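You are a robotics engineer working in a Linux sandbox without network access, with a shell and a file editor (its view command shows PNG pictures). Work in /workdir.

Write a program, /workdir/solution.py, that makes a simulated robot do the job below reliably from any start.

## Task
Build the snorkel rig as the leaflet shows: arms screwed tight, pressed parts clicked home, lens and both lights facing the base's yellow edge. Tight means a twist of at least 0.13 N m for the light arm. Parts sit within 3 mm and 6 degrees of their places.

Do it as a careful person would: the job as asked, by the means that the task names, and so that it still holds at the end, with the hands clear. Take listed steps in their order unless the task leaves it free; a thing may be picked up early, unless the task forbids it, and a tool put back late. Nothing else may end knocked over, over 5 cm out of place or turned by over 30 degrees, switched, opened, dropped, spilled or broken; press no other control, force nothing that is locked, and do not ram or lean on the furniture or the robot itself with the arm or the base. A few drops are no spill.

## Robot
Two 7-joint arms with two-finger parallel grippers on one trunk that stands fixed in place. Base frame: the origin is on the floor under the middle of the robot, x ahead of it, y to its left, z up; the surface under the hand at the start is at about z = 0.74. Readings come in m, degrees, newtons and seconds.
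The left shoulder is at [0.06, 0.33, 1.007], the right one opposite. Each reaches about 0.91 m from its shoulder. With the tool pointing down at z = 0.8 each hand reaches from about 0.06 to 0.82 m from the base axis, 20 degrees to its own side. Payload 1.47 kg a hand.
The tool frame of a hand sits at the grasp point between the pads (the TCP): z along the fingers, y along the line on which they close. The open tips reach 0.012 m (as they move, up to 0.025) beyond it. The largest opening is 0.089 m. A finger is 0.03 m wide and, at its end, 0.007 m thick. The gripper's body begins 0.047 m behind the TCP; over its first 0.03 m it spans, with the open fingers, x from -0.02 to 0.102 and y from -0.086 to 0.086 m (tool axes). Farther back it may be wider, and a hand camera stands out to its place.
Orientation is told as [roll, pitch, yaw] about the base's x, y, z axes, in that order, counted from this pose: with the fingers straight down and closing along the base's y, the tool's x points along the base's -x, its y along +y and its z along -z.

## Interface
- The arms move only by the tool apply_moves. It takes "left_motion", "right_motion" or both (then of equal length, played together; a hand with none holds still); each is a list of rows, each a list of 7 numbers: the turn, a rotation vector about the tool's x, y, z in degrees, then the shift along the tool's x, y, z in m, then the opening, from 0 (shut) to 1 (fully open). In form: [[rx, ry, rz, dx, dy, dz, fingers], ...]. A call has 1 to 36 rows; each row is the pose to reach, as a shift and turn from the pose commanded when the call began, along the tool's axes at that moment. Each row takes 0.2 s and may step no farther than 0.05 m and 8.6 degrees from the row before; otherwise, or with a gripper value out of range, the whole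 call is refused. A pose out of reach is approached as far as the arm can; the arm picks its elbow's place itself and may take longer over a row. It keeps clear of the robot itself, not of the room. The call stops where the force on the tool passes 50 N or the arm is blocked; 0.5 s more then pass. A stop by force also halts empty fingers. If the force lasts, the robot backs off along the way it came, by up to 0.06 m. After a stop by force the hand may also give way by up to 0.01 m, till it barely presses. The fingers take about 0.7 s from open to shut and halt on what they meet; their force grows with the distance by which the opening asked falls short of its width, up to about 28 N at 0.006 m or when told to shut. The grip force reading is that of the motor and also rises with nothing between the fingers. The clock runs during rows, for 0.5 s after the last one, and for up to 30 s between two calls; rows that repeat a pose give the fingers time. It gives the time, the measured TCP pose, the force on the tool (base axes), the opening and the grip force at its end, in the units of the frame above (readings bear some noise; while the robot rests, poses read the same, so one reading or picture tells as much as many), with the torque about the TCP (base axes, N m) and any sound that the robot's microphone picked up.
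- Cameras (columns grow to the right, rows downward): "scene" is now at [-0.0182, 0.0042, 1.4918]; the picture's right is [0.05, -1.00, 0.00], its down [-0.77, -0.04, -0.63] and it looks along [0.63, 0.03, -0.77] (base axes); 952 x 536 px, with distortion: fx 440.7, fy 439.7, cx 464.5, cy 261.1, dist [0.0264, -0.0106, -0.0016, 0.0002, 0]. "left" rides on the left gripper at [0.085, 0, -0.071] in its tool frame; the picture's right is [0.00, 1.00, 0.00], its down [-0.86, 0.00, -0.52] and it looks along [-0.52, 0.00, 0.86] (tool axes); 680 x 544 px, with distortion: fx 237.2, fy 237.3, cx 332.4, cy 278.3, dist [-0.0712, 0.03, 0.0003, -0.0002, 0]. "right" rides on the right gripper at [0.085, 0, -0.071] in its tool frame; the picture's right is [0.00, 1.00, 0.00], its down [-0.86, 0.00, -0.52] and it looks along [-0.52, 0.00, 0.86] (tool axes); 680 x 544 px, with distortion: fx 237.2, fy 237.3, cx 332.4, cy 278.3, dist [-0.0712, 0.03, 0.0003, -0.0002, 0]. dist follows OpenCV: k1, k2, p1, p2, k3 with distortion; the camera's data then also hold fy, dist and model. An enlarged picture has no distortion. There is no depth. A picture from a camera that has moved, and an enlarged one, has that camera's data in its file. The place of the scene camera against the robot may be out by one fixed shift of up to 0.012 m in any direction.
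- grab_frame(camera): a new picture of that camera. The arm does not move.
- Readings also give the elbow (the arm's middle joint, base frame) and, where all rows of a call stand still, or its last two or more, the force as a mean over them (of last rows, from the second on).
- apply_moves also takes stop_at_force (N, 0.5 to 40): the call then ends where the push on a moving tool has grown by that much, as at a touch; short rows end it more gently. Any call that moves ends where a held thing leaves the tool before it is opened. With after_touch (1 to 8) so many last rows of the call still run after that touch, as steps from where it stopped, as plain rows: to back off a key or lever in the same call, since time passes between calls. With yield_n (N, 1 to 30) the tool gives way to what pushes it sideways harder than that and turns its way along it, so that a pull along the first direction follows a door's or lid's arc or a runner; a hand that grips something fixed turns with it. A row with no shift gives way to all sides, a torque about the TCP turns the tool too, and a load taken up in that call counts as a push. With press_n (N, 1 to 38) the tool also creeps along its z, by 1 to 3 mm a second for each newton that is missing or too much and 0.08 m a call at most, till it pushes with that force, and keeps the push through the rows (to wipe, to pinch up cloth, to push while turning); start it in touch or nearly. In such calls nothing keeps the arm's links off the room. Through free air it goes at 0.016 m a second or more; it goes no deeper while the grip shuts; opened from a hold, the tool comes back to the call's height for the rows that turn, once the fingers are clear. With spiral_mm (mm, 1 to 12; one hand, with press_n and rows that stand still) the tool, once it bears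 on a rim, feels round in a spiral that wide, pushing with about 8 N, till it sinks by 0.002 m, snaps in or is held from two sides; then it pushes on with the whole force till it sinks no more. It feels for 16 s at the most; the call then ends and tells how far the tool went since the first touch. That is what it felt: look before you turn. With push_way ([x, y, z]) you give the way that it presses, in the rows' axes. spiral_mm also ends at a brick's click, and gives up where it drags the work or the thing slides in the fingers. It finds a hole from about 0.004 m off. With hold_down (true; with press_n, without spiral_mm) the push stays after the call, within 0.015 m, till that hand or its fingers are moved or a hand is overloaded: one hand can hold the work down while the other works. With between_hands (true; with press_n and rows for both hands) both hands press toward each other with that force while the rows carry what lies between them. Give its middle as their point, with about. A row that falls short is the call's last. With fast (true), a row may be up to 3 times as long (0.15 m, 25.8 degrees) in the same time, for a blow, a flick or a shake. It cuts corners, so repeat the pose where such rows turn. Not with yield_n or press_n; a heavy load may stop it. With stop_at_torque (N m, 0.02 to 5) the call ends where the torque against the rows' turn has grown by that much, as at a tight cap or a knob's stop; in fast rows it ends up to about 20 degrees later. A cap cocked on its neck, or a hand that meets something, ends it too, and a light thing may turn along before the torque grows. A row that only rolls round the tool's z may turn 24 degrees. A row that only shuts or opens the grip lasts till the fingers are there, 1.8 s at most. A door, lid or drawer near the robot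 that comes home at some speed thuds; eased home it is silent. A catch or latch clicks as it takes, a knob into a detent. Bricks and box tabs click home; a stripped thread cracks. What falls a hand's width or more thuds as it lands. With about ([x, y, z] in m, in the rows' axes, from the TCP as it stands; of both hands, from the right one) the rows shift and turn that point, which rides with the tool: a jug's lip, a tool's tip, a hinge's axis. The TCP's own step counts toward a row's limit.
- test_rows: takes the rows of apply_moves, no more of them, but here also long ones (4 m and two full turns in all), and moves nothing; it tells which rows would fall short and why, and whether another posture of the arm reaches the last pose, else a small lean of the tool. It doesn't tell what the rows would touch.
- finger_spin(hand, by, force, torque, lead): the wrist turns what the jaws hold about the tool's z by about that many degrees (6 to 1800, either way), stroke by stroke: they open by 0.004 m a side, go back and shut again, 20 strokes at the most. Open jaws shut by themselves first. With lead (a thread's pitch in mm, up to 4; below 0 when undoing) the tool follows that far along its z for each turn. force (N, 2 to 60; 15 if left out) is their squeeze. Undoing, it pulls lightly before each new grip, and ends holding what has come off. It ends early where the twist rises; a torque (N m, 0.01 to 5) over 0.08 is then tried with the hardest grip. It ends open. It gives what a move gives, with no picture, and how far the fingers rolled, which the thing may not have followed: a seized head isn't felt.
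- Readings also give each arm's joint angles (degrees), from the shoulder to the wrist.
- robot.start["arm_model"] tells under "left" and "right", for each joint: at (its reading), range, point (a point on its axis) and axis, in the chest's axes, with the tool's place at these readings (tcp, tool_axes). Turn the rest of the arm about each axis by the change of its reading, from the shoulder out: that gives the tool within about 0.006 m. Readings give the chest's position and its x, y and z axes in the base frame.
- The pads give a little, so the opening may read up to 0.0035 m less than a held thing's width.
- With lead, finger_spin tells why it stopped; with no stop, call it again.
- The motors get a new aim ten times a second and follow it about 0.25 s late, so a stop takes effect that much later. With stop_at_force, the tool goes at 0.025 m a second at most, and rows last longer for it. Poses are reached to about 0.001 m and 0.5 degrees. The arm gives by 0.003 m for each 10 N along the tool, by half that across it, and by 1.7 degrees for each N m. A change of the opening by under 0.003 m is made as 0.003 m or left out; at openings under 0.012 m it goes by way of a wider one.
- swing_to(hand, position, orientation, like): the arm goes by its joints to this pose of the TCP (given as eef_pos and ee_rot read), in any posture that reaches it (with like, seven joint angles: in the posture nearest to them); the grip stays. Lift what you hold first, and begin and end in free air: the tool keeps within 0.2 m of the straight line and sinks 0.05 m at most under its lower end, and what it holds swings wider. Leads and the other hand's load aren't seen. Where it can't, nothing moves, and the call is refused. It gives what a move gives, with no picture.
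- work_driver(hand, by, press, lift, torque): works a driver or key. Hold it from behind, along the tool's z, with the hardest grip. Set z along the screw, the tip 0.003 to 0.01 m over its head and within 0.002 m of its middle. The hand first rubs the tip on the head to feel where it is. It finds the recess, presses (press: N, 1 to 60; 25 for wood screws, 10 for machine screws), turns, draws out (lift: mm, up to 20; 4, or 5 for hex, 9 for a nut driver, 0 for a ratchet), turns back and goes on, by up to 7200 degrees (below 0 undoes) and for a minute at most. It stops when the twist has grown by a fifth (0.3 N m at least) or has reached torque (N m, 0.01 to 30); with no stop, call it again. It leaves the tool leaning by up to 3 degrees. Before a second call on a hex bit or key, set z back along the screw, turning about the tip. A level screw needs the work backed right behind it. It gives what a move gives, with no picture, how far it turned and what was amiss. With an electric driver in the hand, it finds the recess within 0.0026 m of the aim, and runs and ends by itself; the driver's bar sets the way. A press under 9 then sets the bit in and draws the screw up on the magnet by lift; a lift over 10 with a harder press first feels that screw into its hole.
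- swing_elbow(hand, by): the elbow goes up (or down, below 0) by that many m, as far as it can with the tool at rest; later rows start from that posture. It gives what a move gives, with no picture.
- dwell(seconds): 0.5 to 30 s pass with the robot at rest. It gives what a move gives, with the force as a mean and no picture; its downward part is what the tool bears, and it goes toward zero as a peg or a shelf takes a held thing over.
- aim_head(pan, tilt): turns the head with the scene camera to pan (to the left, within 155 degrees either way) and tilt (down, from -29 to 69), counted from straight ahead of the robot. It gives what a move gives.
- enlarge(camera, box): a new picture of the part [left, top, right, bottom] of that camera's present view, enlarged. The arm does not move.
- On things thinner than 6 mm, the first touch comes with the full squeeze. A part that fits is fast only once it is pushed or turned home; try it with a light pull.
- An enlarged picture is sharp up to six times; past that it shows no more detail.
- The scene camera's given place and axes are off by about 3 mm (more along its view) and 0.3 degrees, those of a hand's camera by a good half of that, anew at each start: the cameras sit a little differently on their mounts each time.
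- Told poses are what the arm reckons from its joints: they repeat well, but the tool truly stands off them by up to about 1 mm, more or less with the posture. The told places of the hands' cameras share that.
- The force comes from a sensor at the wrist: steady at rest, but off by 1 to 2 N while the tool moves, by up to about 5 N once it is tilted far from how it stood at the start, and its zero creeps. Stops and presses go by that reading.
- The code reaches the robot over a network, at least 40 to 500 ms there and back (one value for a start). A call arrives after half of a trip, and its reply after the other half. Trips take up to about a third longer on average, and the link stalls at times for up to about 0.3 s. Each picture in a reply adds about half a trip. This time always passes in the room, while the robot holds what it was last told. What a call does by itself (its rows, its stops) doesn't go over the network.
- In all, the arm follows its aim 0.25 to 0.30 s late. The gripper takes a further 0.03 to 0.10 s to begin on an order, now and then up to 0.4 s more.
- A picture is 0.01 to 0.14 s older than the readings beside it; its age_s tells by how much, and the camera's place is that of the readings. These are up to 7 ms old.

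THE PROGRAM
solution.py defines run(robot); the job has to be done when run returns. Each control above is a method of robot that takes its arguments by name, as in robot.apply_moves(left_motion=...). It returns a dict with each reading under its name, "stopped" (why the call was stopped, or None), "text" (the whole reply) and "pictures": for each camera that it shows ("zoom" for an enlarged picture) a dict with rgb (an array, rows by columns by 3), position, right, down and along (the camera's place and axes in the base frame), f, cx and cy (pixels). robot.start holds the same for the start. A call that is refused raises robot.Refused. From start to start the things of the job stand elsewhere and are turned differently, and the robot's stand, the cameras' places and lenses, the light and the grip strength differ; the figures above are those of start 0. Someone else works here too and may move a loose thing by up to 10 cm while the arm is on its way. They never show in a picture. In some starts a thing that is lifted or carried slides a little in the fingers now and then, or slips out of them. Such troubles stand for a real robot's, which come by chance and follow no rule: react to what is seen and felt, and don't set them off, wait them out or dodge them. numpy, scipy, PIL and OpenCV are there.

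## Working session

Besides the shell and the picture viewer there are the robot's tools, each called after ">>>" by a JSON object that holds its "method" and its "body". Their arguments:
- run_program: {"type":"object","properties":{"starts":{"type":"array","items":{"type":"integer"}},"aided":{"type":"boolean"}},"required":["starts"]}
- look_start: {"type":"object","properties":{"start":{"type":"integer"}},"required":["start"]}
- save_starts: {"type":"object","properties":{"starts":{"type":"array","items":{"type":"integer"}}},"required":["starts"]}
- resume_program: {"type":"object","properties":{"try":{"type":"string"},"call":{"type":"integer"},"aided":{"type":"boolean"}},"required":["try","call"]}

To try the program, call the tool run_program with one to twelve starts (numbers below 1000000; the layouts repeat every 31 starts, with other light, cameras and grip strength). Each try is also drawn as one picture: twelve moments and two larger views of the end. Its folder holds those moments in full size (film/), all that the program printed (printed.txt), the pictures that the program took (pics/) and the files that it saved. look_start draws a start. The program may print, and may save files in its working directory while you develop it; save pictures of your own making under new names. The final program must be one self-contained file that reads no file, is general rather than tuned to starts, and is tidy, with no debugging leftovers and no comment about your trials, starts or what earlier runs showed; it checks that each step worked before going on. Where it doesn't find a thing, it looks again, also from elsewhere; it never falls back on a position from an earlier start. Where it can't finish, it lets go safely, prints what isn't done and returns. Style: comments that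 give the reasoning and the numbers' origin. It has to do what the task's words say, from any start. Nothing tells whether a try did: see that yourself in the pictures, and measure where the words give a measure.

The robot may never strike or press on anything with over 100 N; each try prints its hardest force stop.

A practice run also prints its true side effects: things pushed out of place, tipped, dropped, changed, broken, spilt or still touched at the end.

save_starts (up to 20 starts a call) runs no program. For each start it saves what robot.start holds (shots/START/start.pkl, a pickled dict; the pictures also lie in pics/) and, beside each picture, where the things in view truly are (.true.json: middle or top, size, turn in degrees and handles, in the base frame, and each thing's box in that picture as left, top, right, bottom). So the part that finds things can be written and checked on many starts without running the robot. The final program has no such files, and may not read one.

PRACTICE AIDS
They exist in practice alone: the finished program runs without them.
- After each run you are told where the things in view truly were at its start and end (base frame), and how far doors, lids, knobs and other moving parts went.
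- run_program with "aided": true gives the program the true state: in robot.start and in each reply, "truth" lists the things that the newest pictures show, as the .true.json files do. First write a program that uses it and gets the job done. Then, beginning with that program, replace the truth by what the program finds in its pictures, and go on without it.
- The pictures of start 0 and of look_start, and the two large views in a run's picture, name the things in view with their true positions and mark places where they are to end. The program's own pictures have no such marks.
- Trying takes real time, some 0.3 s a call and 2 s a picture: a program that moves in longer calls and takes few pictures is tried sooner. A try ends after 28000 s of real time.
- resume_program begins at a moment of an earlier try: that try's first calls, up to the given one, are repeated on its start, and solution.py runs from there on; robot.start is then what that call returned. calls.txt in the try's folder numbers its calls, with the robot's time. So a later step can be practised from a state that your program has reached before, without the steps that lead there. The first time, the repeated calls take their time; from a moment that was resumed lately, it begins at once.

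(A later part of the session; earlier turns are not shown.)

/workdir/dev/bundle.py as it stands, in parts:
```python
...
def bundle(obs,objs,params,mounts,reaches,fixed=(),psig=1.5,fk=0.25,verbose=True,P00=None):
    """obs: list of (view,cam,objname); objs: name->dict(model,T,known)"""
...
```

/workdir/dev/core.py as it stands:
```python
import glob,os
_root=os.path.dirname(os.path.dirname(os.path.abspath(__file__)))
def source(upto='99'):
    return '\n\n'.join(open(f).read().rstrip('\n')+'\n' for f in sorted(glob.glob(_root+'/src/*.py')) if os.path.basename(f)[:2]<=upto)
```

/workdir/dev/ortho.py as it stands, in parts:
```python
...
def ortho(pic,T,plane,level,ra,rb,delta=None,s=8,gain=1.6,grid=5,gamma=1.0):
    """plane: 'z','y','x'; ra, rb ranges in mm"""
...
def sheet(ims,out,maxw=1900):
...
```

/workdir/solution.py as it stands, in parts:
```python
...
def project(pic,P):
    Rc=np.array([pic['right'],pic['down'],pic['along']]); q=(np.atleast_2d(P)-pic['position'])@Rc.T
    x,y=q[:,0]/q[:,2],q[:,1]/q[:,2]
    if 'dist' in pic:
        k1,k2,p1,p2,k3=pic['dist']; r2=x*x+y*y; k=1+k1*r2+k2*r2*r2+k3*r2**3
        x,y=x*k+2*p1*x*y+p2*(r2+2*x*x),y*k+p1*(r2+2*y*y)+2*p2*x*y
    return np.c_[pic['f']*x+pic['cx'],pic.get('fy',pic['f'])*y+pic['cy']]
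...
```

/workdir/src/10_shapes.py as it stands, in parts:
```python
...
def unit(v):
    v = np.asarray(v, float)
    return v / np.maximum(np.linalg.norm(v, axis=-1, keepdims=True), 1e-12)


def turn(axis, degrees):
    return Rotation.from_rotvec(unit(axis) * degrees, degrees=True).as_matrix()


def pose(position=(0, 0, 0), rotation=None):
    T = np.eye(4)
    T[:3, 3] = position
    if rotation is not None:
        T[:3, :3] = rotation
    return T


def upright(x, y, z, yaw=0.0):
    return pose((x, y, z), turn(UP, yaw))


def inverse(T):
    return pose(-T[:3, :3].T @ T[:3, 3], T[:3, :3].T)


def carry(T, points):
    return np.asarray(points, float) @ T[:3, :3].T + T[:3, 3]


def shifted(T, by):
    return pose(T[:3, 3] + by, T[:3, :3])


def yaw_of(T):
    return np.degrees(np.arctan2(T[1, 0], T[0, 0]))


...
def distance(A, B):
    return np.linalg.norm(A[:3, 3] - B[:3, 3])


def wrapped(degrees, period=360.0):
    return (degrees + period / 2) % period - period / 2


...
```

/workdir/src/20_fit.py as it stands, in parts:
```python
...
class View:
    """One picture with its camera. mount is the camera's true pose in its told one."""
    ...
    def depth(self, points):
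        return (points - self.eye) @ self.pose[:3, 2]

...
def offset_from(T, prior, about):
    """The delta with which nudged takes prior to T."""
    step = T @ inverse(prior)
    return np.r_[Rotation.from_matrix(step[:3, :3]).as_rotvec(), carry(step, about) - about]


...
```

```bash
cd /workdir; ls -la --time-style=full-iso runs/*/survey.pkl; cat runs/*_start3/calls.txt
```

```text
-rw-r--r-- 1 agent agent 9896241 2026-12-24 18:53:32.207898533 +0000 runs/007_start0/survey.pkl
-rw-r--r-- 1 agent agent 9896238 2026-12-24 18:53:41.211898913 +0000 runs/007_start15/survey.pkl
-rw-r--r-- 1 agent agent 9896245 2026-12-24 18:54:15.611900364 +0000 runs/007_start3/survey.pkl
-rw-r--r-- 1 agent agent 9896238 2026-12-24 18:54:18.487900485 +0000 runs/007_start4/survey.pkl
-rw-r--r-- 1 agent agent 9896235 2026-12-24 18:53:41.243898914 +0000 runs/007_start7/survey.pkl
-rw-r--r-- 1 agent agent 9896239 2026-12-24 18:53:34.095898613 +0000 runs/007_start9/survey.pkl
1 3.8 s apply_moves
2 4.9 s aim_head
3 5.0 s grab_frame
4 5.1 s enlarge
5 5.2 s enlarge
6 5.3 s enlarge
7 5.4 s enlarge
8 5.5 s grab_frame
9 5.6 s grab_frame
10 36.2 s dwell
```

```bash
cd /workdir; python3 - <<'EOF'
import sys; sys.path.insert(0,'dev')
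import pickle,numpy as np
from PIL import Image
from ortho import sheet
s=pickle.load(open('runs/007_start7/survey.pkl','rb'))
print([ (t['f'],t['rgb'].shape) for t in s['tiles']])
ims=[Image.fromarray(t['rgb']).resize((760,429)) for t in s['tiles']]+[Image.fromarray(s['wide']['rgb']).resize((760,429)),Image.fromarray(s['left']['rgb']).resize((536,429))]
sheet(ims,'pics/m.png',1600)
EOF
```

```text
[(1166.4, (537, 952, 3)), (1169.7, (537, 952, 3)), (957.2, (537, 952, 3)), (959.8, (537, 952, 3))]
```

View /workdir/pics/m.png

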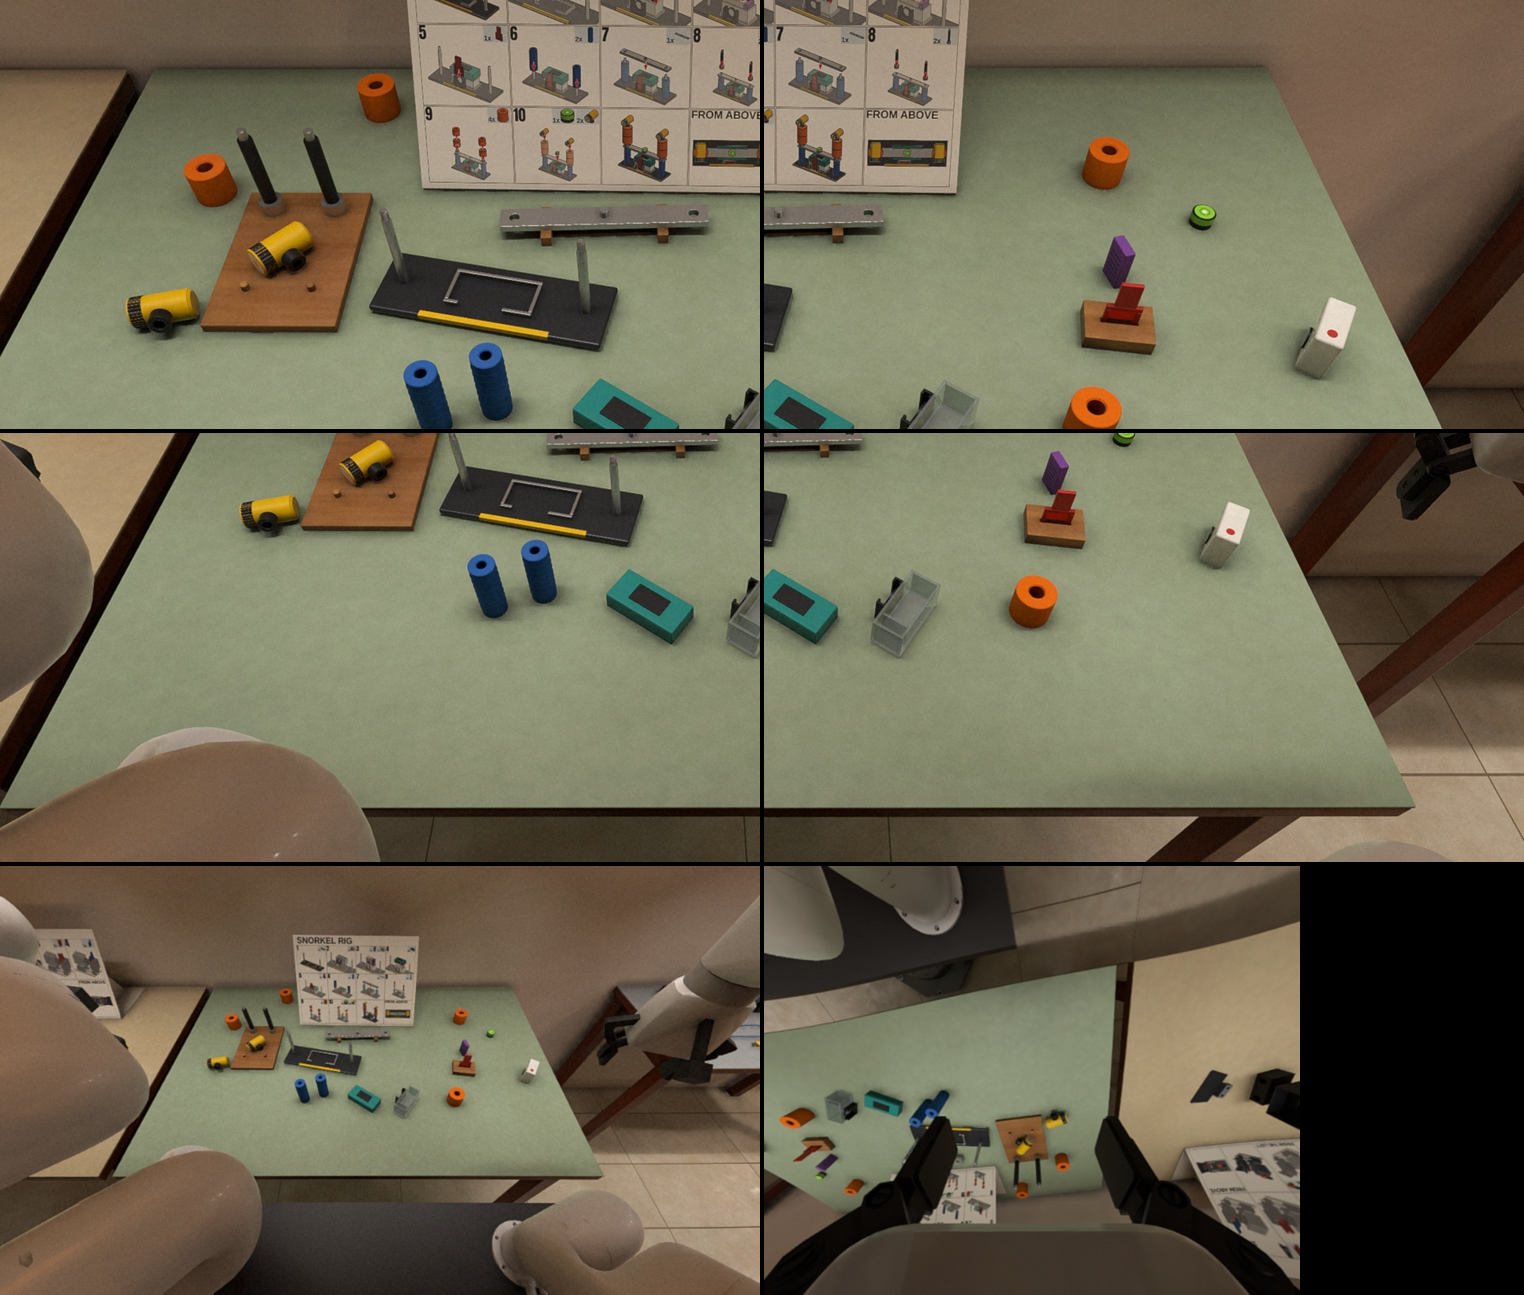

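```bash
cd /workdir; cat > src/30_hand.py <<'EOF'
# ----------------------------------------------------------------------------------------------
# The hands
# ----------------------------------------------------------------------------------------------

HANGING = np.diag([-1.0, 1.0, -1.0])  # the tool's axes at roll = pitch = yaw = 0
WIDEST = 0.089
MOST_ROWS = 36


def tool_axes(yaw, lean=(0.0, 0.0)):
    """The tool turned by yaw about the vertical, then leaned by a level rotation vector (degrees)."""
    return Rotation.from_rotvec([*lean, 0], degrees=True).as_matrix() @ turn(UP, yaw) @ HANGING


def yaw_and_lean(T):
    axis = np.cross(-UP, T[:3, 2])
    lean = unit(axis) * np.degrees(np.arctan2(np.linalg.norm(axis), -T[2, 2]))
    return yaw_of(Rotation.from_rotvec(-lean, degrees=True).as_matrix() @ T[:3, :3] @ HANGING), lean[:2]


class Hand:
    """One arm with its gripper: keeps the readings and turns wanted poses into rows."""

    def __init__(self, robot, name):
        self.robot, self.name = robot, name
        self.side = 1 if name == "left" else -1
        self.shoulder = np.array([0.06, 0.33 * self.side, 1.007])
        self.read(robot.start)
        self.aim = self.pose
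        self.fingers = 1.0

    def read(self, reply):
        self.reply = reply
        value = lambda key: np.array(reply[f"{self.name}_{key}"], float)
        axes = Rotation.from_euler("xyz", value("ee_rot"), degrees=True).as_matrix() @ HANGING
        self.pose = pose(value("eef_pos"), axes)
        self.force, self.torque = value("wrist_force"), value("wrist_torque")
        self.opening, self.joints = float(value("opening")), value("joint angles")
        return reply

    def bearing(self, position):
        return np.degrees(np.arctan2(position[1] - self.shoulder[1], position[0] - self.shoulder[0]))

    def roll(self, T):
        """The wrist's turn for a pose, 0 with the camera straight away from the shoulder.

        The last joint ends at 175 degrees either way, so no move may take this through 180.
        """
        return wrapped(yaw_and_lean(T)[0] - self.bearing(T[:3, 3]) - 180)

    def present_roll(self):
        roll = self.roll(self.aim)
        return roll - 360 * np.round((roll - self.side * self.joints[6]) / 360)

    def steps(self, poses, metres=0.048, degrees=8.0):
        """Poses a row apart along straight lines from the present aim through these poses."""
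        here, roll, out = self.aim, self.present_roll(), []
        for there in poses:
            lean, next_lean = yaw_and_lean(here)[1], yaw_and_lean(there)[1]
            next_roll = self.roll(there)
            if abs(wrapped(next_roll - roll)) < 25 and abs(roll + wrapped(next_roll - roll)) < 205:
                next_roll = roll + wrapped(next_roll - roll)
            yaw = roll + self.bearing(here[:3, 3]) + 180
            spin = next_roll + self.bearing(there[:3, 3]) + 180 - yaw
            swing = abs(spin) + np.linalg.norm(next_lean - lean)
            n = int(np.ceil(max(distance(here, there) / metres, swing / degrees, 1)))
            out += [pose(here[:3, 3] + (there[:3, 3] - here[:3, 3]) * t, tool_axes(yaw + spin * t, lean + (next_lean - lean) * t))
                    for t in np.arange(1, n + 1) / n]
            here, roll = there, next_roll
        return out

    def rows(self, poses):
        moves = [inverse(self.aim) @ T for T in poses]
        return [[*map(float, Rotation.from_matrix(M[:3, :3]).as_rotvec(degrees=True)), *map(float, M[:3, 3]), self.fingers]
                for M in moves]

    def play(self, poses, **options):
        """Plays poses as rows; gives why the arm stopped, or None."""
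        for i in range(0, len(poses), MOST_ROWS):
            chunk = poses[i:i + MOST_ROWS]
            reply = self.read(self.robot.apply_moves(**{f"{self.name}_motion": self.rows(chunk)}, **options))
            follows = not reply["stopped"] and "press_n" not in options and distance(chunk[-1], self.pose) < 0.012
            self.aim = chunk[-1] if follows else self.pose
            if reply["stopped"]:
                return reply["stopped"]
        return None

    def move(self, *poses, metres=0.048, **options):
        return self.play(self.steps(poses, metres), **options)

    def set_opening(self, width):
        self.fingers = float(np.clip(width / WIDEST, 0, 1))
        return self.play([self.aim])

    def swing(self, T, like=None):
        angles = Rotation.from_matrix(T[:3, :3] @ HANGING).as_euler("xyz", degrees=True)
        extra = {} if like is None else {"like": [float(q) for q in like]}
        self.read(self.robot.swing_to(hand=self.name, position=T[:3, 3].tolist(), orientation=angles.tolist(), **extra))
        self.aim = T if distance(T, self.pose) < 0.004 else self.pose
EOF
cat > dev/mkexp.py <<'EOF'
import sys; sys.path.insert(0,'/workdir/dev')
import core
extra=''.join(open(f).read()+'\n' for f in sys.argv[2:])
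open('/workdir/solution.py','w').write(core.source(sys.argv[1])+'\n'+extra)
EOF
cat > dev/exp_common.py <<'EOF'
import pickle
from PIL import Image
LOG=open('log.txt','w')
def say(*a):
    print(*a,file=LOG,flush=True)
def brief(h):
    r=h.reply
    keys=[k for k in r if not k.startswith(('left','right','chest','head','truth','pictures','text','clock','stopped'))]
    return f"t={r.get('clock')} p={np.round(h.pose[:3,3]*1e3,1)} rot={r[h.name+'_ee_rot']} F={h.force} T={h.torque} open={h.opening} ff={r[h.name+'_finger_force']} stop={r['stopped']} {[(k,r[k]) for k in keys]}"
def zoom_at(robot,cam,view,P,rad):
    u=view.project(np.array([P]))[0]; w=max(view.focal[0]*rad/view.depth(np.array(P)),46)
    box=np.clip([u[0]-w*1.25,u[1]-w,u[0]+w*1.25,u[1]+w],0,[*view.size,*view.size])
    return robot.enlarge(camera=cam,box=[int(b) for b in box])['pictures']['zoom']
EOF
cat > dev/exp1.py <<'EOF'
def run(robot):
    L,R=Hand(robot,'left'),Hand(robot,'right'); out={}
    L.swing(pose((0.30,0.48,1.1),tool_axes(60)),like=[40,-50,-40,120,-30,100,-120]); say(brief(L),L.joints,L.reply['left_elbow'])
    R.move(pose((0.40,-0.2,1.05),tool_axes(-60))); say(brief(R))
    scene=View(robot.start['pictures']['scene'])
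    # fine moves
    goal=R.aim.copy()
    for d in ([0,0,0],[0,0,0],[.3,0,0],[.3,0,0],[0,.3,0],[-.5,0,0],[0,-.5,0],[1,1,0],[-1,-1,0],[0,0,-5],[0,0,-5],[0,0,5]):
        R.move(shifted(R.aim,np.array(d)*MM)); say(d,np.round((R.pose[:3,3]-R.aim[:3,3])*1e3,2),np.round(np.degrees(offset_from(R.pose,R.aim,np.zeros(3))[:3]),2),R.reply['clock'])
    P=np.array([0.40,-0.02,1.05]); v=unit(P-scene.eye); z=unit(np.cross(v,[-1,0,0])); z*=np.sign(z[1]); 
    out['g']=[]
    for name,x in (('yz',-v),('xz',unit(np.cross(z,v)))):
        T=pose(P,np.c_[x,np.cross(z,x),z])
        try: R.swing(T)
        except robot.Refused as e: say('refused',e); continue
        say(name,brief(R),R.joints)
        for w in ((0.089,0.06,0.04,0.02,0.0) if name=='yz' else (0.0,0.089)):
            R.fingers=w/WIDEST; R.read(robot.apply_moves(right_motion=[[0,0,0,0,0,0,R.fingers]])); say(w,brief(R))
            out['g'].append(dict(name=name,w=R.opening,T=R.pose,pic=zoom_at(robot,'scene',scene,carry(R.pose,[0.02,0,-0.08]),0.13),tip=zoom_at(robot,'scene',scene,carry(R.pose,[0,0,-0.01]),0.06)))
    R.swing(pose((0.40,-0.2,1.0),tool_axes(-90)),like=[20,-5,-10,125,0,60,-60]); say(brief(R),R.joints)
    out['f']=[]
    for w in (0.089,0.05,0.02,0.0):
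        R.set_opening(w); out['f'].append(dict(w=R.opening,T=R.pose,pic=robot.enlarge(camera='right',box=[150,240,520,500])['pictures']['zoom']))
    pickle.dump(out,open('out.pkl','wb'))
    # table touch with shut fingers
    R.move(pose((0.30,-0.25,0.79),tool_axes(-90))); R.move(pose((0.30,-0.25,0.75),tool_axes(-90)),stop_at_force=3); say('touch shut',brief(R))
    R.move(shifted(R.aim,[0,0,.03])); say('up',brief(R))
    for w in (0.03,0.06,0.089):
        R.set_opening(w); R.move(pose((0.30,-0.25,0.74),tool_axes(-90)),stop_at_force=3); say('touch',brief(R)); R.move(shifted(R.aim,[0,0,.03])); say('up',brief(R))
    # weigh the base by its middle
    b=[t for t in robot.start['truth'] if t['name']=='rig base'][0]; B=upright(*b['centre'][:2],0.74,b['yaw'])@pose((0,0.001,0))
    R.move(pose((0.30,-0.25,0.95),tool_axes(-90)))
    G=B@pose((0.1,0,0.11),tool_axes(0)); say(R.roll(G))
    R.set_opening(0.04); R.move(shifted(G,[0,0,0.1])); 
    b=[t for t in robot.grab_frame(camera='right')['truth'] if t['name']=='rig base'][0]; say(b)
    R.move(G,stop_at_force=5); R.set_opening(0); say('grip',brief(R))
    R.read(robot.dwell(seconds=1)); say(brief(R))
    for k in range(4):
        R.move(R.aim@pose((0,0,0),turn(UP,3))); R.read(robot.dwell(seconds=0.5)); say('twist',brief(R))
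    for k in range(4):
        R.move(R.aim@pose((0,0,0),turn(UP,-3))); say('twist',brief(R))
    for k in range(3):
        R.move(shifted(R.aim,[0,0.004,0])); say('drag',brief(R))
    for k in range(3):
        R.move(shifted(R.aim,[0,0,0.015])); R.read(robot.dwell(seconds=1)); say('lift',brief(R))
    robot.grab_frame(camera='scene')
    R.move(shifted(R.aim,[-0.08,0,0]))
    R.move(shifted(R.aim,[0,0,-0.06]),stop_at_force=5); say(brief(R)); R.set_opening(0.04); R.move(shifted(R.aim,[0,0,0.1]))
EOF
python3 dev/mkexp.py 30 dev/pmodels.py dev/exp_common.py dev/exp1.py
```

```text
(no output)
```

>>> {"method": "run_program", "body": {"starts": [13], "aided": true}}

```text
start 13: the program ran to its end; ended at 109 s after 91 calls; force stops 0; side effects: none; picture: runs/008_start13/film.png
truly, at the start (base frame, m): rig base middle [0.63, -0.092, 0.797], turned -80.0 degrees; white dive camera middle [0.714, -0.44, 0.766], turned -152.0 degrees; anti-fog cartridge middle [0.451, -0.356, 0.766], turned -77.0 degrees; dive filter middle [0.633, -0.35, 0.78], turned -84.0 degrees; bridge bar middle [0.784, -0.045, 0.748], turned 91.0 degrees; blue grip middle [0.512, 0.036, 0.782], turned -11.0 degrees; orange float middle [0.452, 0.393, 0.761], turned -57.0 degrees; orange float middle [0.835, 0.361, 0.761], turned -73.0 degrees; blue grip middle [0.566, 0.123, 0.782], turned -126.0 degrees; orange float middle [0.744, -0.25, 0.761], turned -148.0 degrees; orange float middle [0.461, -0.074, 0.761], turned 169.0 degrees; dive housing middle [0.536, -0.317, 0.761], turned -151.0 degrees; housing lid middle [0.776, -0.358, 0.753], turned -16.0 degrees; bubble level middle [0.505, -0.497, 0.748], turned -28.0 degrees; light arm middle [0.702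, 0.295, 0.809], turned -88.0 degrees; dive light middle [0.465, 0.263, 0.755], turned 170.0 degrees
truly, at the end (base frame, m): rig base middle [0.575, -0.086, 0.797], turned -94.0 degrees; white dive camera middle [0.714, -0.44, 0.766], turned -152.0 degrees; anti-fog cartridge middle [0.451, -0.356, 0.766], turned -77.0 degrees; dive filter middle [0.633, -0.35, 0.78], turned -84.0 degrees; bridge bar middle [0.784, -0.045, 0.748], turned 91.0 degrees; blue grip middle [0.512, 0.036, 0.782], turned -11.0 degrees; orange float middle [0.452, 0.393, 0.761], turned -57.0 degrees; orange float middle [0.835, 0.361, 0.761], turned -73.0 degrees; blue grip middle [0.566, 0.123, 0.782], turned -126.0 degrees; orange float middle [0.744, -0.25, 0.761], turned -148.0 degrees; orange float middle [0.461, -0.074, 0.761], turned 169.0 degrees; dive housing middle [0.536, -0.317, 0.761], turned -151.0 degrees; housing lid middle [0.776, -0.358, 0.753], turned -16.0 degrees; bubble level middle [0.505, -0.497, 0.748], turned -28.0 degrees; light arm middle [0.702, 0.295, 0.809], turned -88.0 degrees; dive light middle [0.465, 0.263, 0.755], turned 170.0 degrees
```

```bash
cd /workdir; cat $(ls -d runs/*|tail -1)/log.txt
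```

```text
t=2.5 p=[ 300.9  479.3 1100.1] rot=[0.1, 0.1, 60.1] F=[-0.1  0.   0. ] T=[ 0.   -0.02  0.  ] open=0.0889 ff=0.0 stop=None [] [  33.6  -53.9  -35.8  125.3  -28.8  101.3 -115.5] [-0.099, 0.4729, 1.2139]
t=5.0 p=[ 400.  -199.6 1049.8] rot=[-0.1, 0.0, -60.1] F=[-0.1  0.3 -0.3] T=[-0.04 -0.02  0.  ] open=0.0889 ff=0.0 stop=None []
[0, 0, 0] [ 0.1  0.1 -0.3] [-0.05  0.09 -0.  ] 6.0
[0, 0, 0] [ 0.1  0.1 -0.3] [-0.05  0.09 -0.  ] 6.9
[0.3, 0, 0] [-0.2  0.1 -0.3] [-0.05  0.09 -0.  ] 7.8
[0.3, 0, 0] [ 0.6  0.2 -0.4] [-0.05  0.09 -0.  ] 8.8
[0, 0.3, 0] [ 0.6 -0.1 -0.4] [-0.05  0.09 -0.  ] 9.7
[-0.5, 0, 0] [-0.3  0.8 -0.3] [-0.05  0.09 -0.  ] 10.6
[0, -0.5, 0] [-0.2 -0.1 -0.2] [-0.05  0.09 -0.  ] 11.5
[1, 1, 0] [-0.1  0.3 -0.5] [-0.05  0.09 -0.  ] 12.4
[-1, -1, 0] [-0.2  0.1 -0.2] [-0.05  0.09 -0.  ] 13.4
[0, 0, -5] [-0.1  0.4  0.1] [-0.05  0.09 -0.  ] 14.3
[0, 0, -5] [0.3 0.2 0.2] [-0.05  0.09 -0.  ] 15.3
[0, 0, 5] [-0.1  0.1 -0.3] [-0.05  0.09 -0.  ] 16.3
yz t=18.5 p=[ 399.9  -20.  1050.1] rot=[86.4, 46.8, -2.4] F=[ 0.1 -0.1  1. ] T=[-0.16  0.01  0.04] open=0.0889 ff=0.1 stop=None [] [ 106.5  -81.2  -78.8  152.9   15.6   10.4 -135.3]
0.089 t=19.5 p=[ 400.   -20.  1050.2] rot=[86.3, 46.8, -2.5] F=[-0.1 -0.4  1.2] T=[-0.19  0.    0.  ] open=0.0889 ff=0.1 stop=None []
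0.06 t=21.4 p=[ 400.   -20.  1050.2] rot=[86.3, 46.8, -2.5] F=[ 0.2 -0.1  1.2] T=[-0.18  0.01  0.05] open=0.06 ff=0.0 stop=None []
0.04 t=23.1 p=[ 400.   -20.  1050.2] rot=[86.3, 46.8, -2.5] F=[ 0.  -0.1  1.1] T=[-0.17  0.    0.03] open=0.0399 ff=0.0 stop=None []
0.02 t=24.8 p=[ 400.   -20.  1050.2] rot=[86.3, 46.8, -2.5] F=[ 0.  -0.2  1.2] T=[-0.18  0.01  0.03] open=0.0201 ff=0.0 stop=None []
0.0 t=26.5 p=[ 400.   -20.  1050.2] rot=[86.3, 46.8, -2.5] F=[ 0.3 -0.3  1.1] T=[-0.16  0.    0.06] open=0.0 ff=22.4 stop=None []
xz t=32.4 p=[ 400.   -19.5 1049.7] rot=[86.4, -43.2, 2.7] F=[ 0.  -0.3  1.1] T=[-0.18  0.01  0.03] open=0.0 ff=22.2 stop=None [] [ 26.7 -10.5 -13.1 145.5  96.3  76.9  90.8]
0.0 t=33.3 p=[ 400.   -19.5 1049.8] rot=[86.3, -43.3, 2.7] F=[ 0.1 -0.1  1.1] T=[-0.18  0.01  0.03] open=0.0 ff=22.3 stop=None []
0.089 t=35.4 p=[ 400.   -19.5 1049.8] rot=[86.3, -43.3, 2.7] F=[ 0.  -0.1  1.1] T=[-0.19  0.01  0.01] open=0.0889 ff=0.1 stop=None []
t=40.0 p=[ 400.4 -200.2 1000.5] rot=[0.2, 0.3, -90.0] F=[-0.1  0.1  0.1] T=[-0.02 -0.02  0.  ] open=0.0889 ff=0.1 stop=None [] [ 24.1 -21.8  -2.9 133.   -1.   68.5 -68.3]
touch shut t=49.7 p=[ 300.4 -250.5  764.4] rot=[-0.1, 0.1, -90.0] F=[ 0.5 -0.2  0.7] T=[0.   0.01 0.  ] open=0.0 ff=22.3 stop=stopped in row 1 (right hand): the force on the tool changed by as much as was asked; the commanded pose now lies on the row's line, as far along as the tool got []
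up t=50.6 p=[ 300.  -250.5  794.6] rot=[0.1, 0.1, -89.9] F=[0.2 0.  0.2] T=[-0.01  0.03 -0.01] open=0.0 ff=22.4 stop=None []
touch t=54.2 p=[ 300.1 -250.   764.8] rot=[0.0, 0.1, -90.0] F=[ 0.1 -0.5  2.2] T=[-0.06  0.01  0.02] open=0.03 ff=0.1 stop=stopped in row 2 (right hand): the force on the tool changed by as much as was asked; the commanded pose now lies on the row's line, as far along as the tool got []
up t=55.3 p=[ 299.5 -250.   794.9] rot=[0.0, 0.1, -90.0] F=[ 0.   0.2 -0.2] T=[-0.03  0.01 -0.01] open=0.03 ff=0.0 stop=None []
touch t=59.1 p=[ 299.9 -249.7  761. ] rot=[0.0, 0.1, -90.0] F=[ 0.2 -0.2  1.3] T=[-0.06  0.06  0.02] open=0.06 ff=0.6 stop=stopped in row 2 (right hand): the force on the tool changed by as much as was asked; the commanded pose now lies on the row's line, as far along as the tool got []
up t=60.0 p=[ 299.7 -249.8  790.5] rot=[0.1, 0.2, -90.0] F=[0.3 0.2 0. ] T=[-0.02  0.04  0.  ] open=0.06 ff=0.0 stop=None []
touch t=63.8 p=[ 299.7 -249.8  752. ] rot=[0.0, 0.0, -90.0] F=[-0.3 -0.2  1.3] T=[0.01 0.02 0.02] open=0.0889 ff=0.2 stop=stopped in row 2 (right hand): the force on the tool changed by as much as was asked; the commanded pose now lies on the row's line, as far along as the tool got []
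up t=64.7 p=[ 299.1 -250.   781.3] rot=[0.1, 0.0, -90.0] F=[ 0.   0.  -0.1] T=[ 0.   -0.01  0.  ] open=0.0889 ff=0.0 stop=None []
86.64348402050871
{'name': 'rig base', 'centre': [0.63, -0.092, 0.797], 'size': [0.25, 0.082, 0.114], 'yaw': -80.0, 'tilt': 0, 'foot_top_z': [0.74, 0.854]}
grip t=76.2 p=[ 648.  -190.4  850.2] rot=[0.2, -0.4, -80.1] F=[ 0.4 -0.4  0.1] T=[ 0.02 -0.01 -0.02] open=0.0099 ff=28.6 stop=None []
t=77.9 p=[ 648.  -190.4  850.2] rot=[0.2, -0.4, -80.1] F=[ 0.5 -0.3  0.2] T=[-0.03  0.02  0.  ] open=0.0099 ff=28.0 stop=None []
twist t=80.0 p=[ 648.1 -190.2  850.2] rot=[0.2, -0.4, -83.0] F=[ 0.6  0.2 -0.1] T=[-0.01  0.06  0.02] open=0.0099 ff=27.5 stop=None []
twist t=82.1 p=[ 648.1 -190.2  850.2] rot=[0.1, -0.4, -85.8] F=[ 0.3 -0.1 -0.1] T=[0.04 0.01 0.04] open=0.0099 ff=27.9 stop=None []
twist t=84.2 p=[ 648.2 -190.4  850.2] rot=[0.1, -0.4, -88.9] F=[ 0.2 -0.2 -0.1] T=[-0.03  0.02  0.  ] open=0.0099 ff=28.0 stop=None []
twist t=86.3 p=[ 648.2 -190.2  850.2] rot=[0.1, -0.4, -91.6] F=[0.1 0.6 0. ] T=[ 0.02 -0.01  0.07] open=0.0095 ff=27.8 stop=None []
twist t=87.3 p=[ 648.2 -190.4  850.2] rot=[0.1, -0.4, -89.2] F=[ 0.1 -0.2  0.2] T=[ 0.02  0.05 -0.09] open=0.0099 ff=28.2 stop=None []
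twist t=88.2 p=[ 648.2 -190.6  850.2] rot=[0.0, -0.4, -86.2] F=[ 0.  -0.6  0.2] T=[ 0.    0.05 -0.09] open=0.0099 ff=28.0 stop=None []
twist t=89.1 p=[ 648.2 -190.3  850.2] rot=[0.0, -0.4, -83.3] F=[-0.3 -0.8  0.1] T=[-0.02  0.01 -0.08] open=0.0099 ff=28.0 stop=None []
twist t=90.0 p=[ 648.1 -190.1  850.2] rot=[0.0, -0.4, -80.2] F=[-0.2 -0.1 -0.1] T=[ 0.03 -0.01 -0.06] open=0.0099 ff=28.2 stop=None []
drag t=91.1 p=[ 648.5 -188.8  850.2] rot=[-0.1, -0.4, -80.1] F=[ 0.  -3.4 -0.2] T=[-0.11 -0.02 -0.05] open=0.0099 ff=27.5 stop=None []
drag t=92.0 p=[ 648.6 -184.6  849.9] rot=[0.0, -0.4, -80.0] F=[-0.7 -3.3  0.2] T=[-0.1  -0.04  0.  ] open=0.0099 ff=28.5 stop=None []
drag t=92.9 p=[ 648.8 -179.6  849.9] rot=[0.0, -0.3, -80.0] F=[ 1.2 -2.8  0. ] T=[-0.05  0.03  0.  ] open=0.0099 ff=28.3 stop=None []
lift t=95.5 p=[ 648.5 -177.8  863.9] rot=[0.0, -0.1, -79.8] F=[-0.4  1.4 -4.1] T=[0.03 0.03 0.04] open=0.0099 ff=27.8 stop=None []
lift t=98.3 p=[ 648.4 -178.1  880.2] rot=[0.0, -0.1, -79.9] F=[ 0.3 -0.1 -3.4] T=[0.06 0.04 0.01] open=0.0099 ff=28.2 stop=None []
lift t=100.9 p=[ 648.  -178.1  895. ] rot=[0.0, -0.1, -79.9] F=[-0.1  0.7 -4.1] T=[0.02 0.03 0.02] open=0.0099 ff=27.9 stop=None []
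t=105.3 p=[ 568.4 -177.8  867.3] rot=[-0.2, 0.0, -79.8] F=[ 0.2  1.2 -4.1] T=[0.1  0.12 0.01] open=0.0099 ff=27.9 stop=stopped in row 2 (right hand): the force on the tool changed by as much as was asked; the commanded pose now lies on the row's line, as far along as the tool got []
```

```bash
cd /workdir; python3 - <<'EOF'
import sys; sys.path.insert(0,'/workdir/dev')
import core,pickle
exec(core.source())
from ortho import *
o=pickle.load(open('runs/008_start13/out.pkl','rb'))
ims=[]
for g in o['g']:
    if g['name']=='yz' and g['w']<0.07 and g['w']>0.045: continue
    if g['name']=='yz': ims.append(ortho(g['pic'],g['T'],'x',0,(-100,100),(-150,35),s=2.3,grid=10,gain=2,gamma=0.7))
    else: ims.append(ortho(g['pic'],g['T'],'y',0,(-70,130),(-200,35),s=2.3,grid=10,gain=2,gamma=0.7))
for f in (o['f'][0],o['f'][2]): ims.append(Image.fromarray((255*(f['pic']['rgb']/255*2).clip(0,1)**0.7).astype('uint8')).resize((470,376)))
sheet(ims,'pics/m.png')
EOF
```

```text
(no output)
```

View /workdir/pics/m.png

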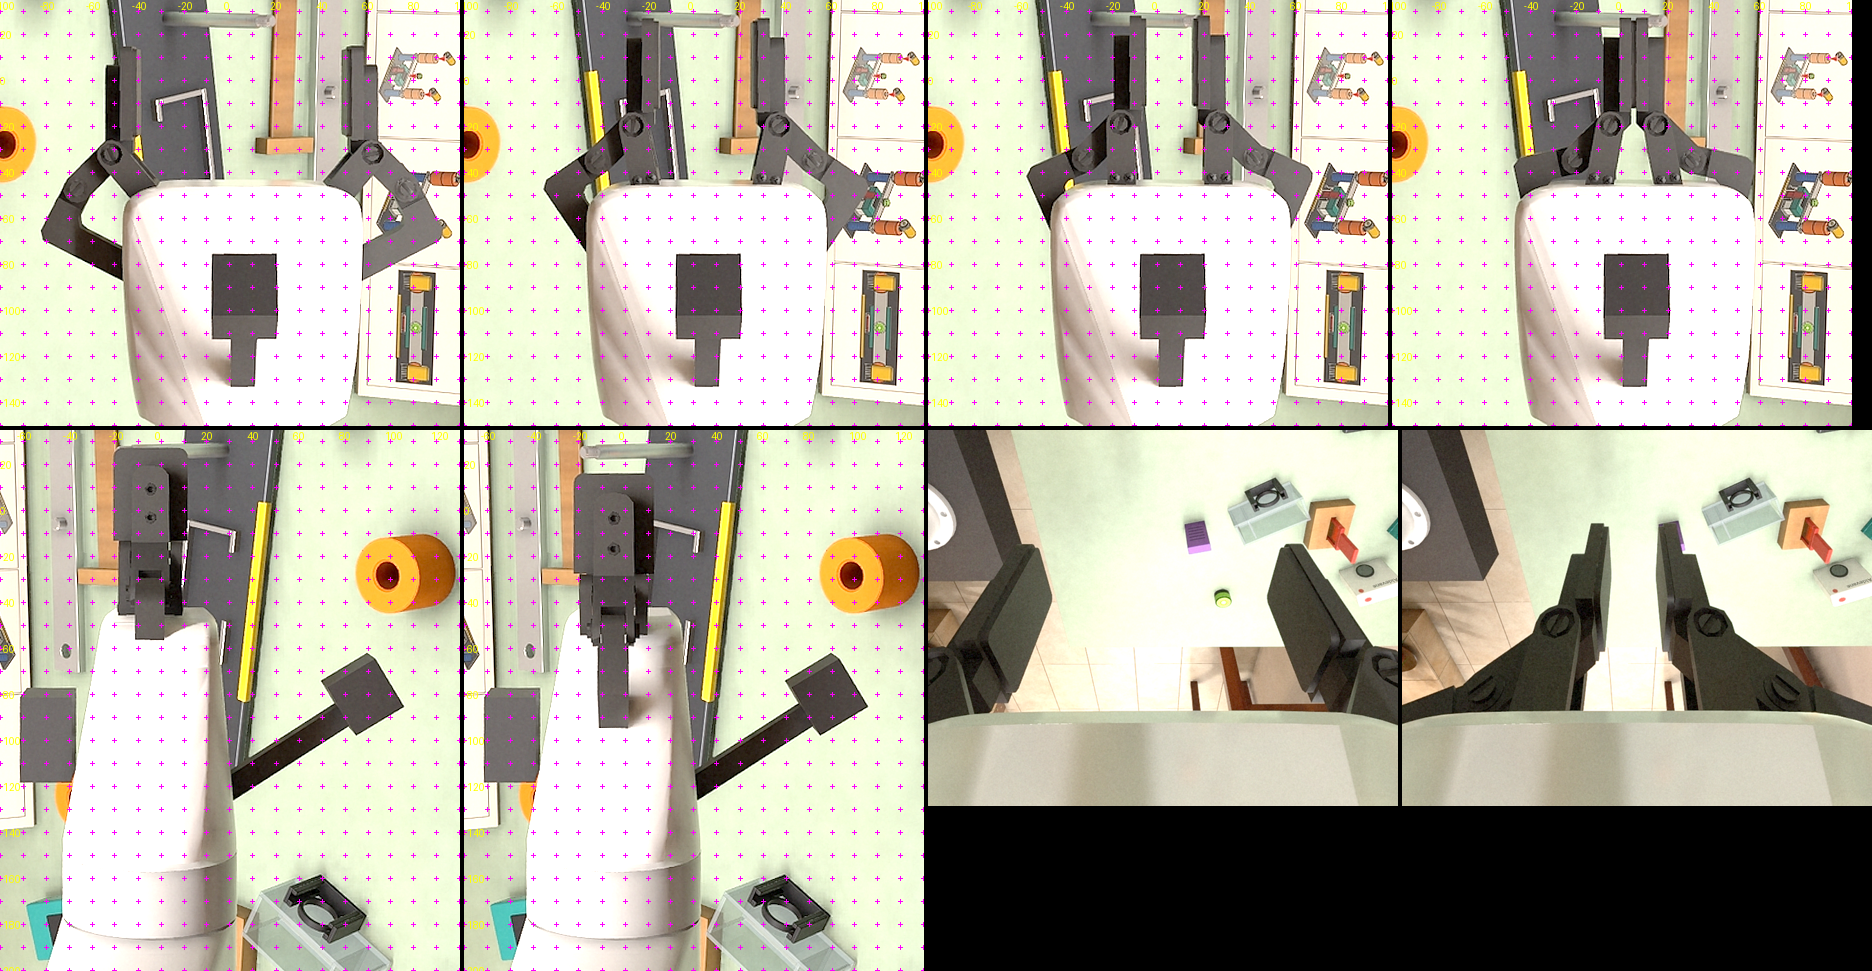

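```bash
cd /workdir
python3 - <<'EOF'
import sys; sys.path.insert(0,'/workdir/dev')
import core,pickle
exec(core.source('20'))
from ortho import *
log=pickle.load(open('runs/006_start1/log.pkl','rb'))
A=upright(0.638,0.313,0.74,-104)
ims=[ortho(log[31]['pic'],A,'z',12,(-100,50),(-170,40),s=3,grid=10)]
ims.append(ortho(log[31]['pic'],upright(0.638,0.313,0.752,90),'y',0,(-25,25),(-10,125),s=4.7,grid=5,gain=2))
for i in (27,29): ims.append(ortho(log[i]['pic'],upright(0.544,0.379,0.74,109),'z',22,(-35,35),(-42,42),s=7,gain=2,gamma=.8))
s=pickle.load(open('runs/007_start4/survey.pkl','rb'))
ims.append(ortho(s['tiles'][1],upright(0.71,-0.03,0.74,-90),'z',14,(-100,100),(-50,50),s=4,grid=10))
for k,n in ((7,7),(0,0)):
    s=pickle.load(open(f'runs/007_start{n}/survey.pkl','rb'))
    ims.append(ortho(s['wide'],upright(0,0,0.74,-90),'z',0,(-750,750),(100,1400),s=0.36,grid=100))
sheet(ims,'pics/m.png')
EOF
```

```text
(no output)
```

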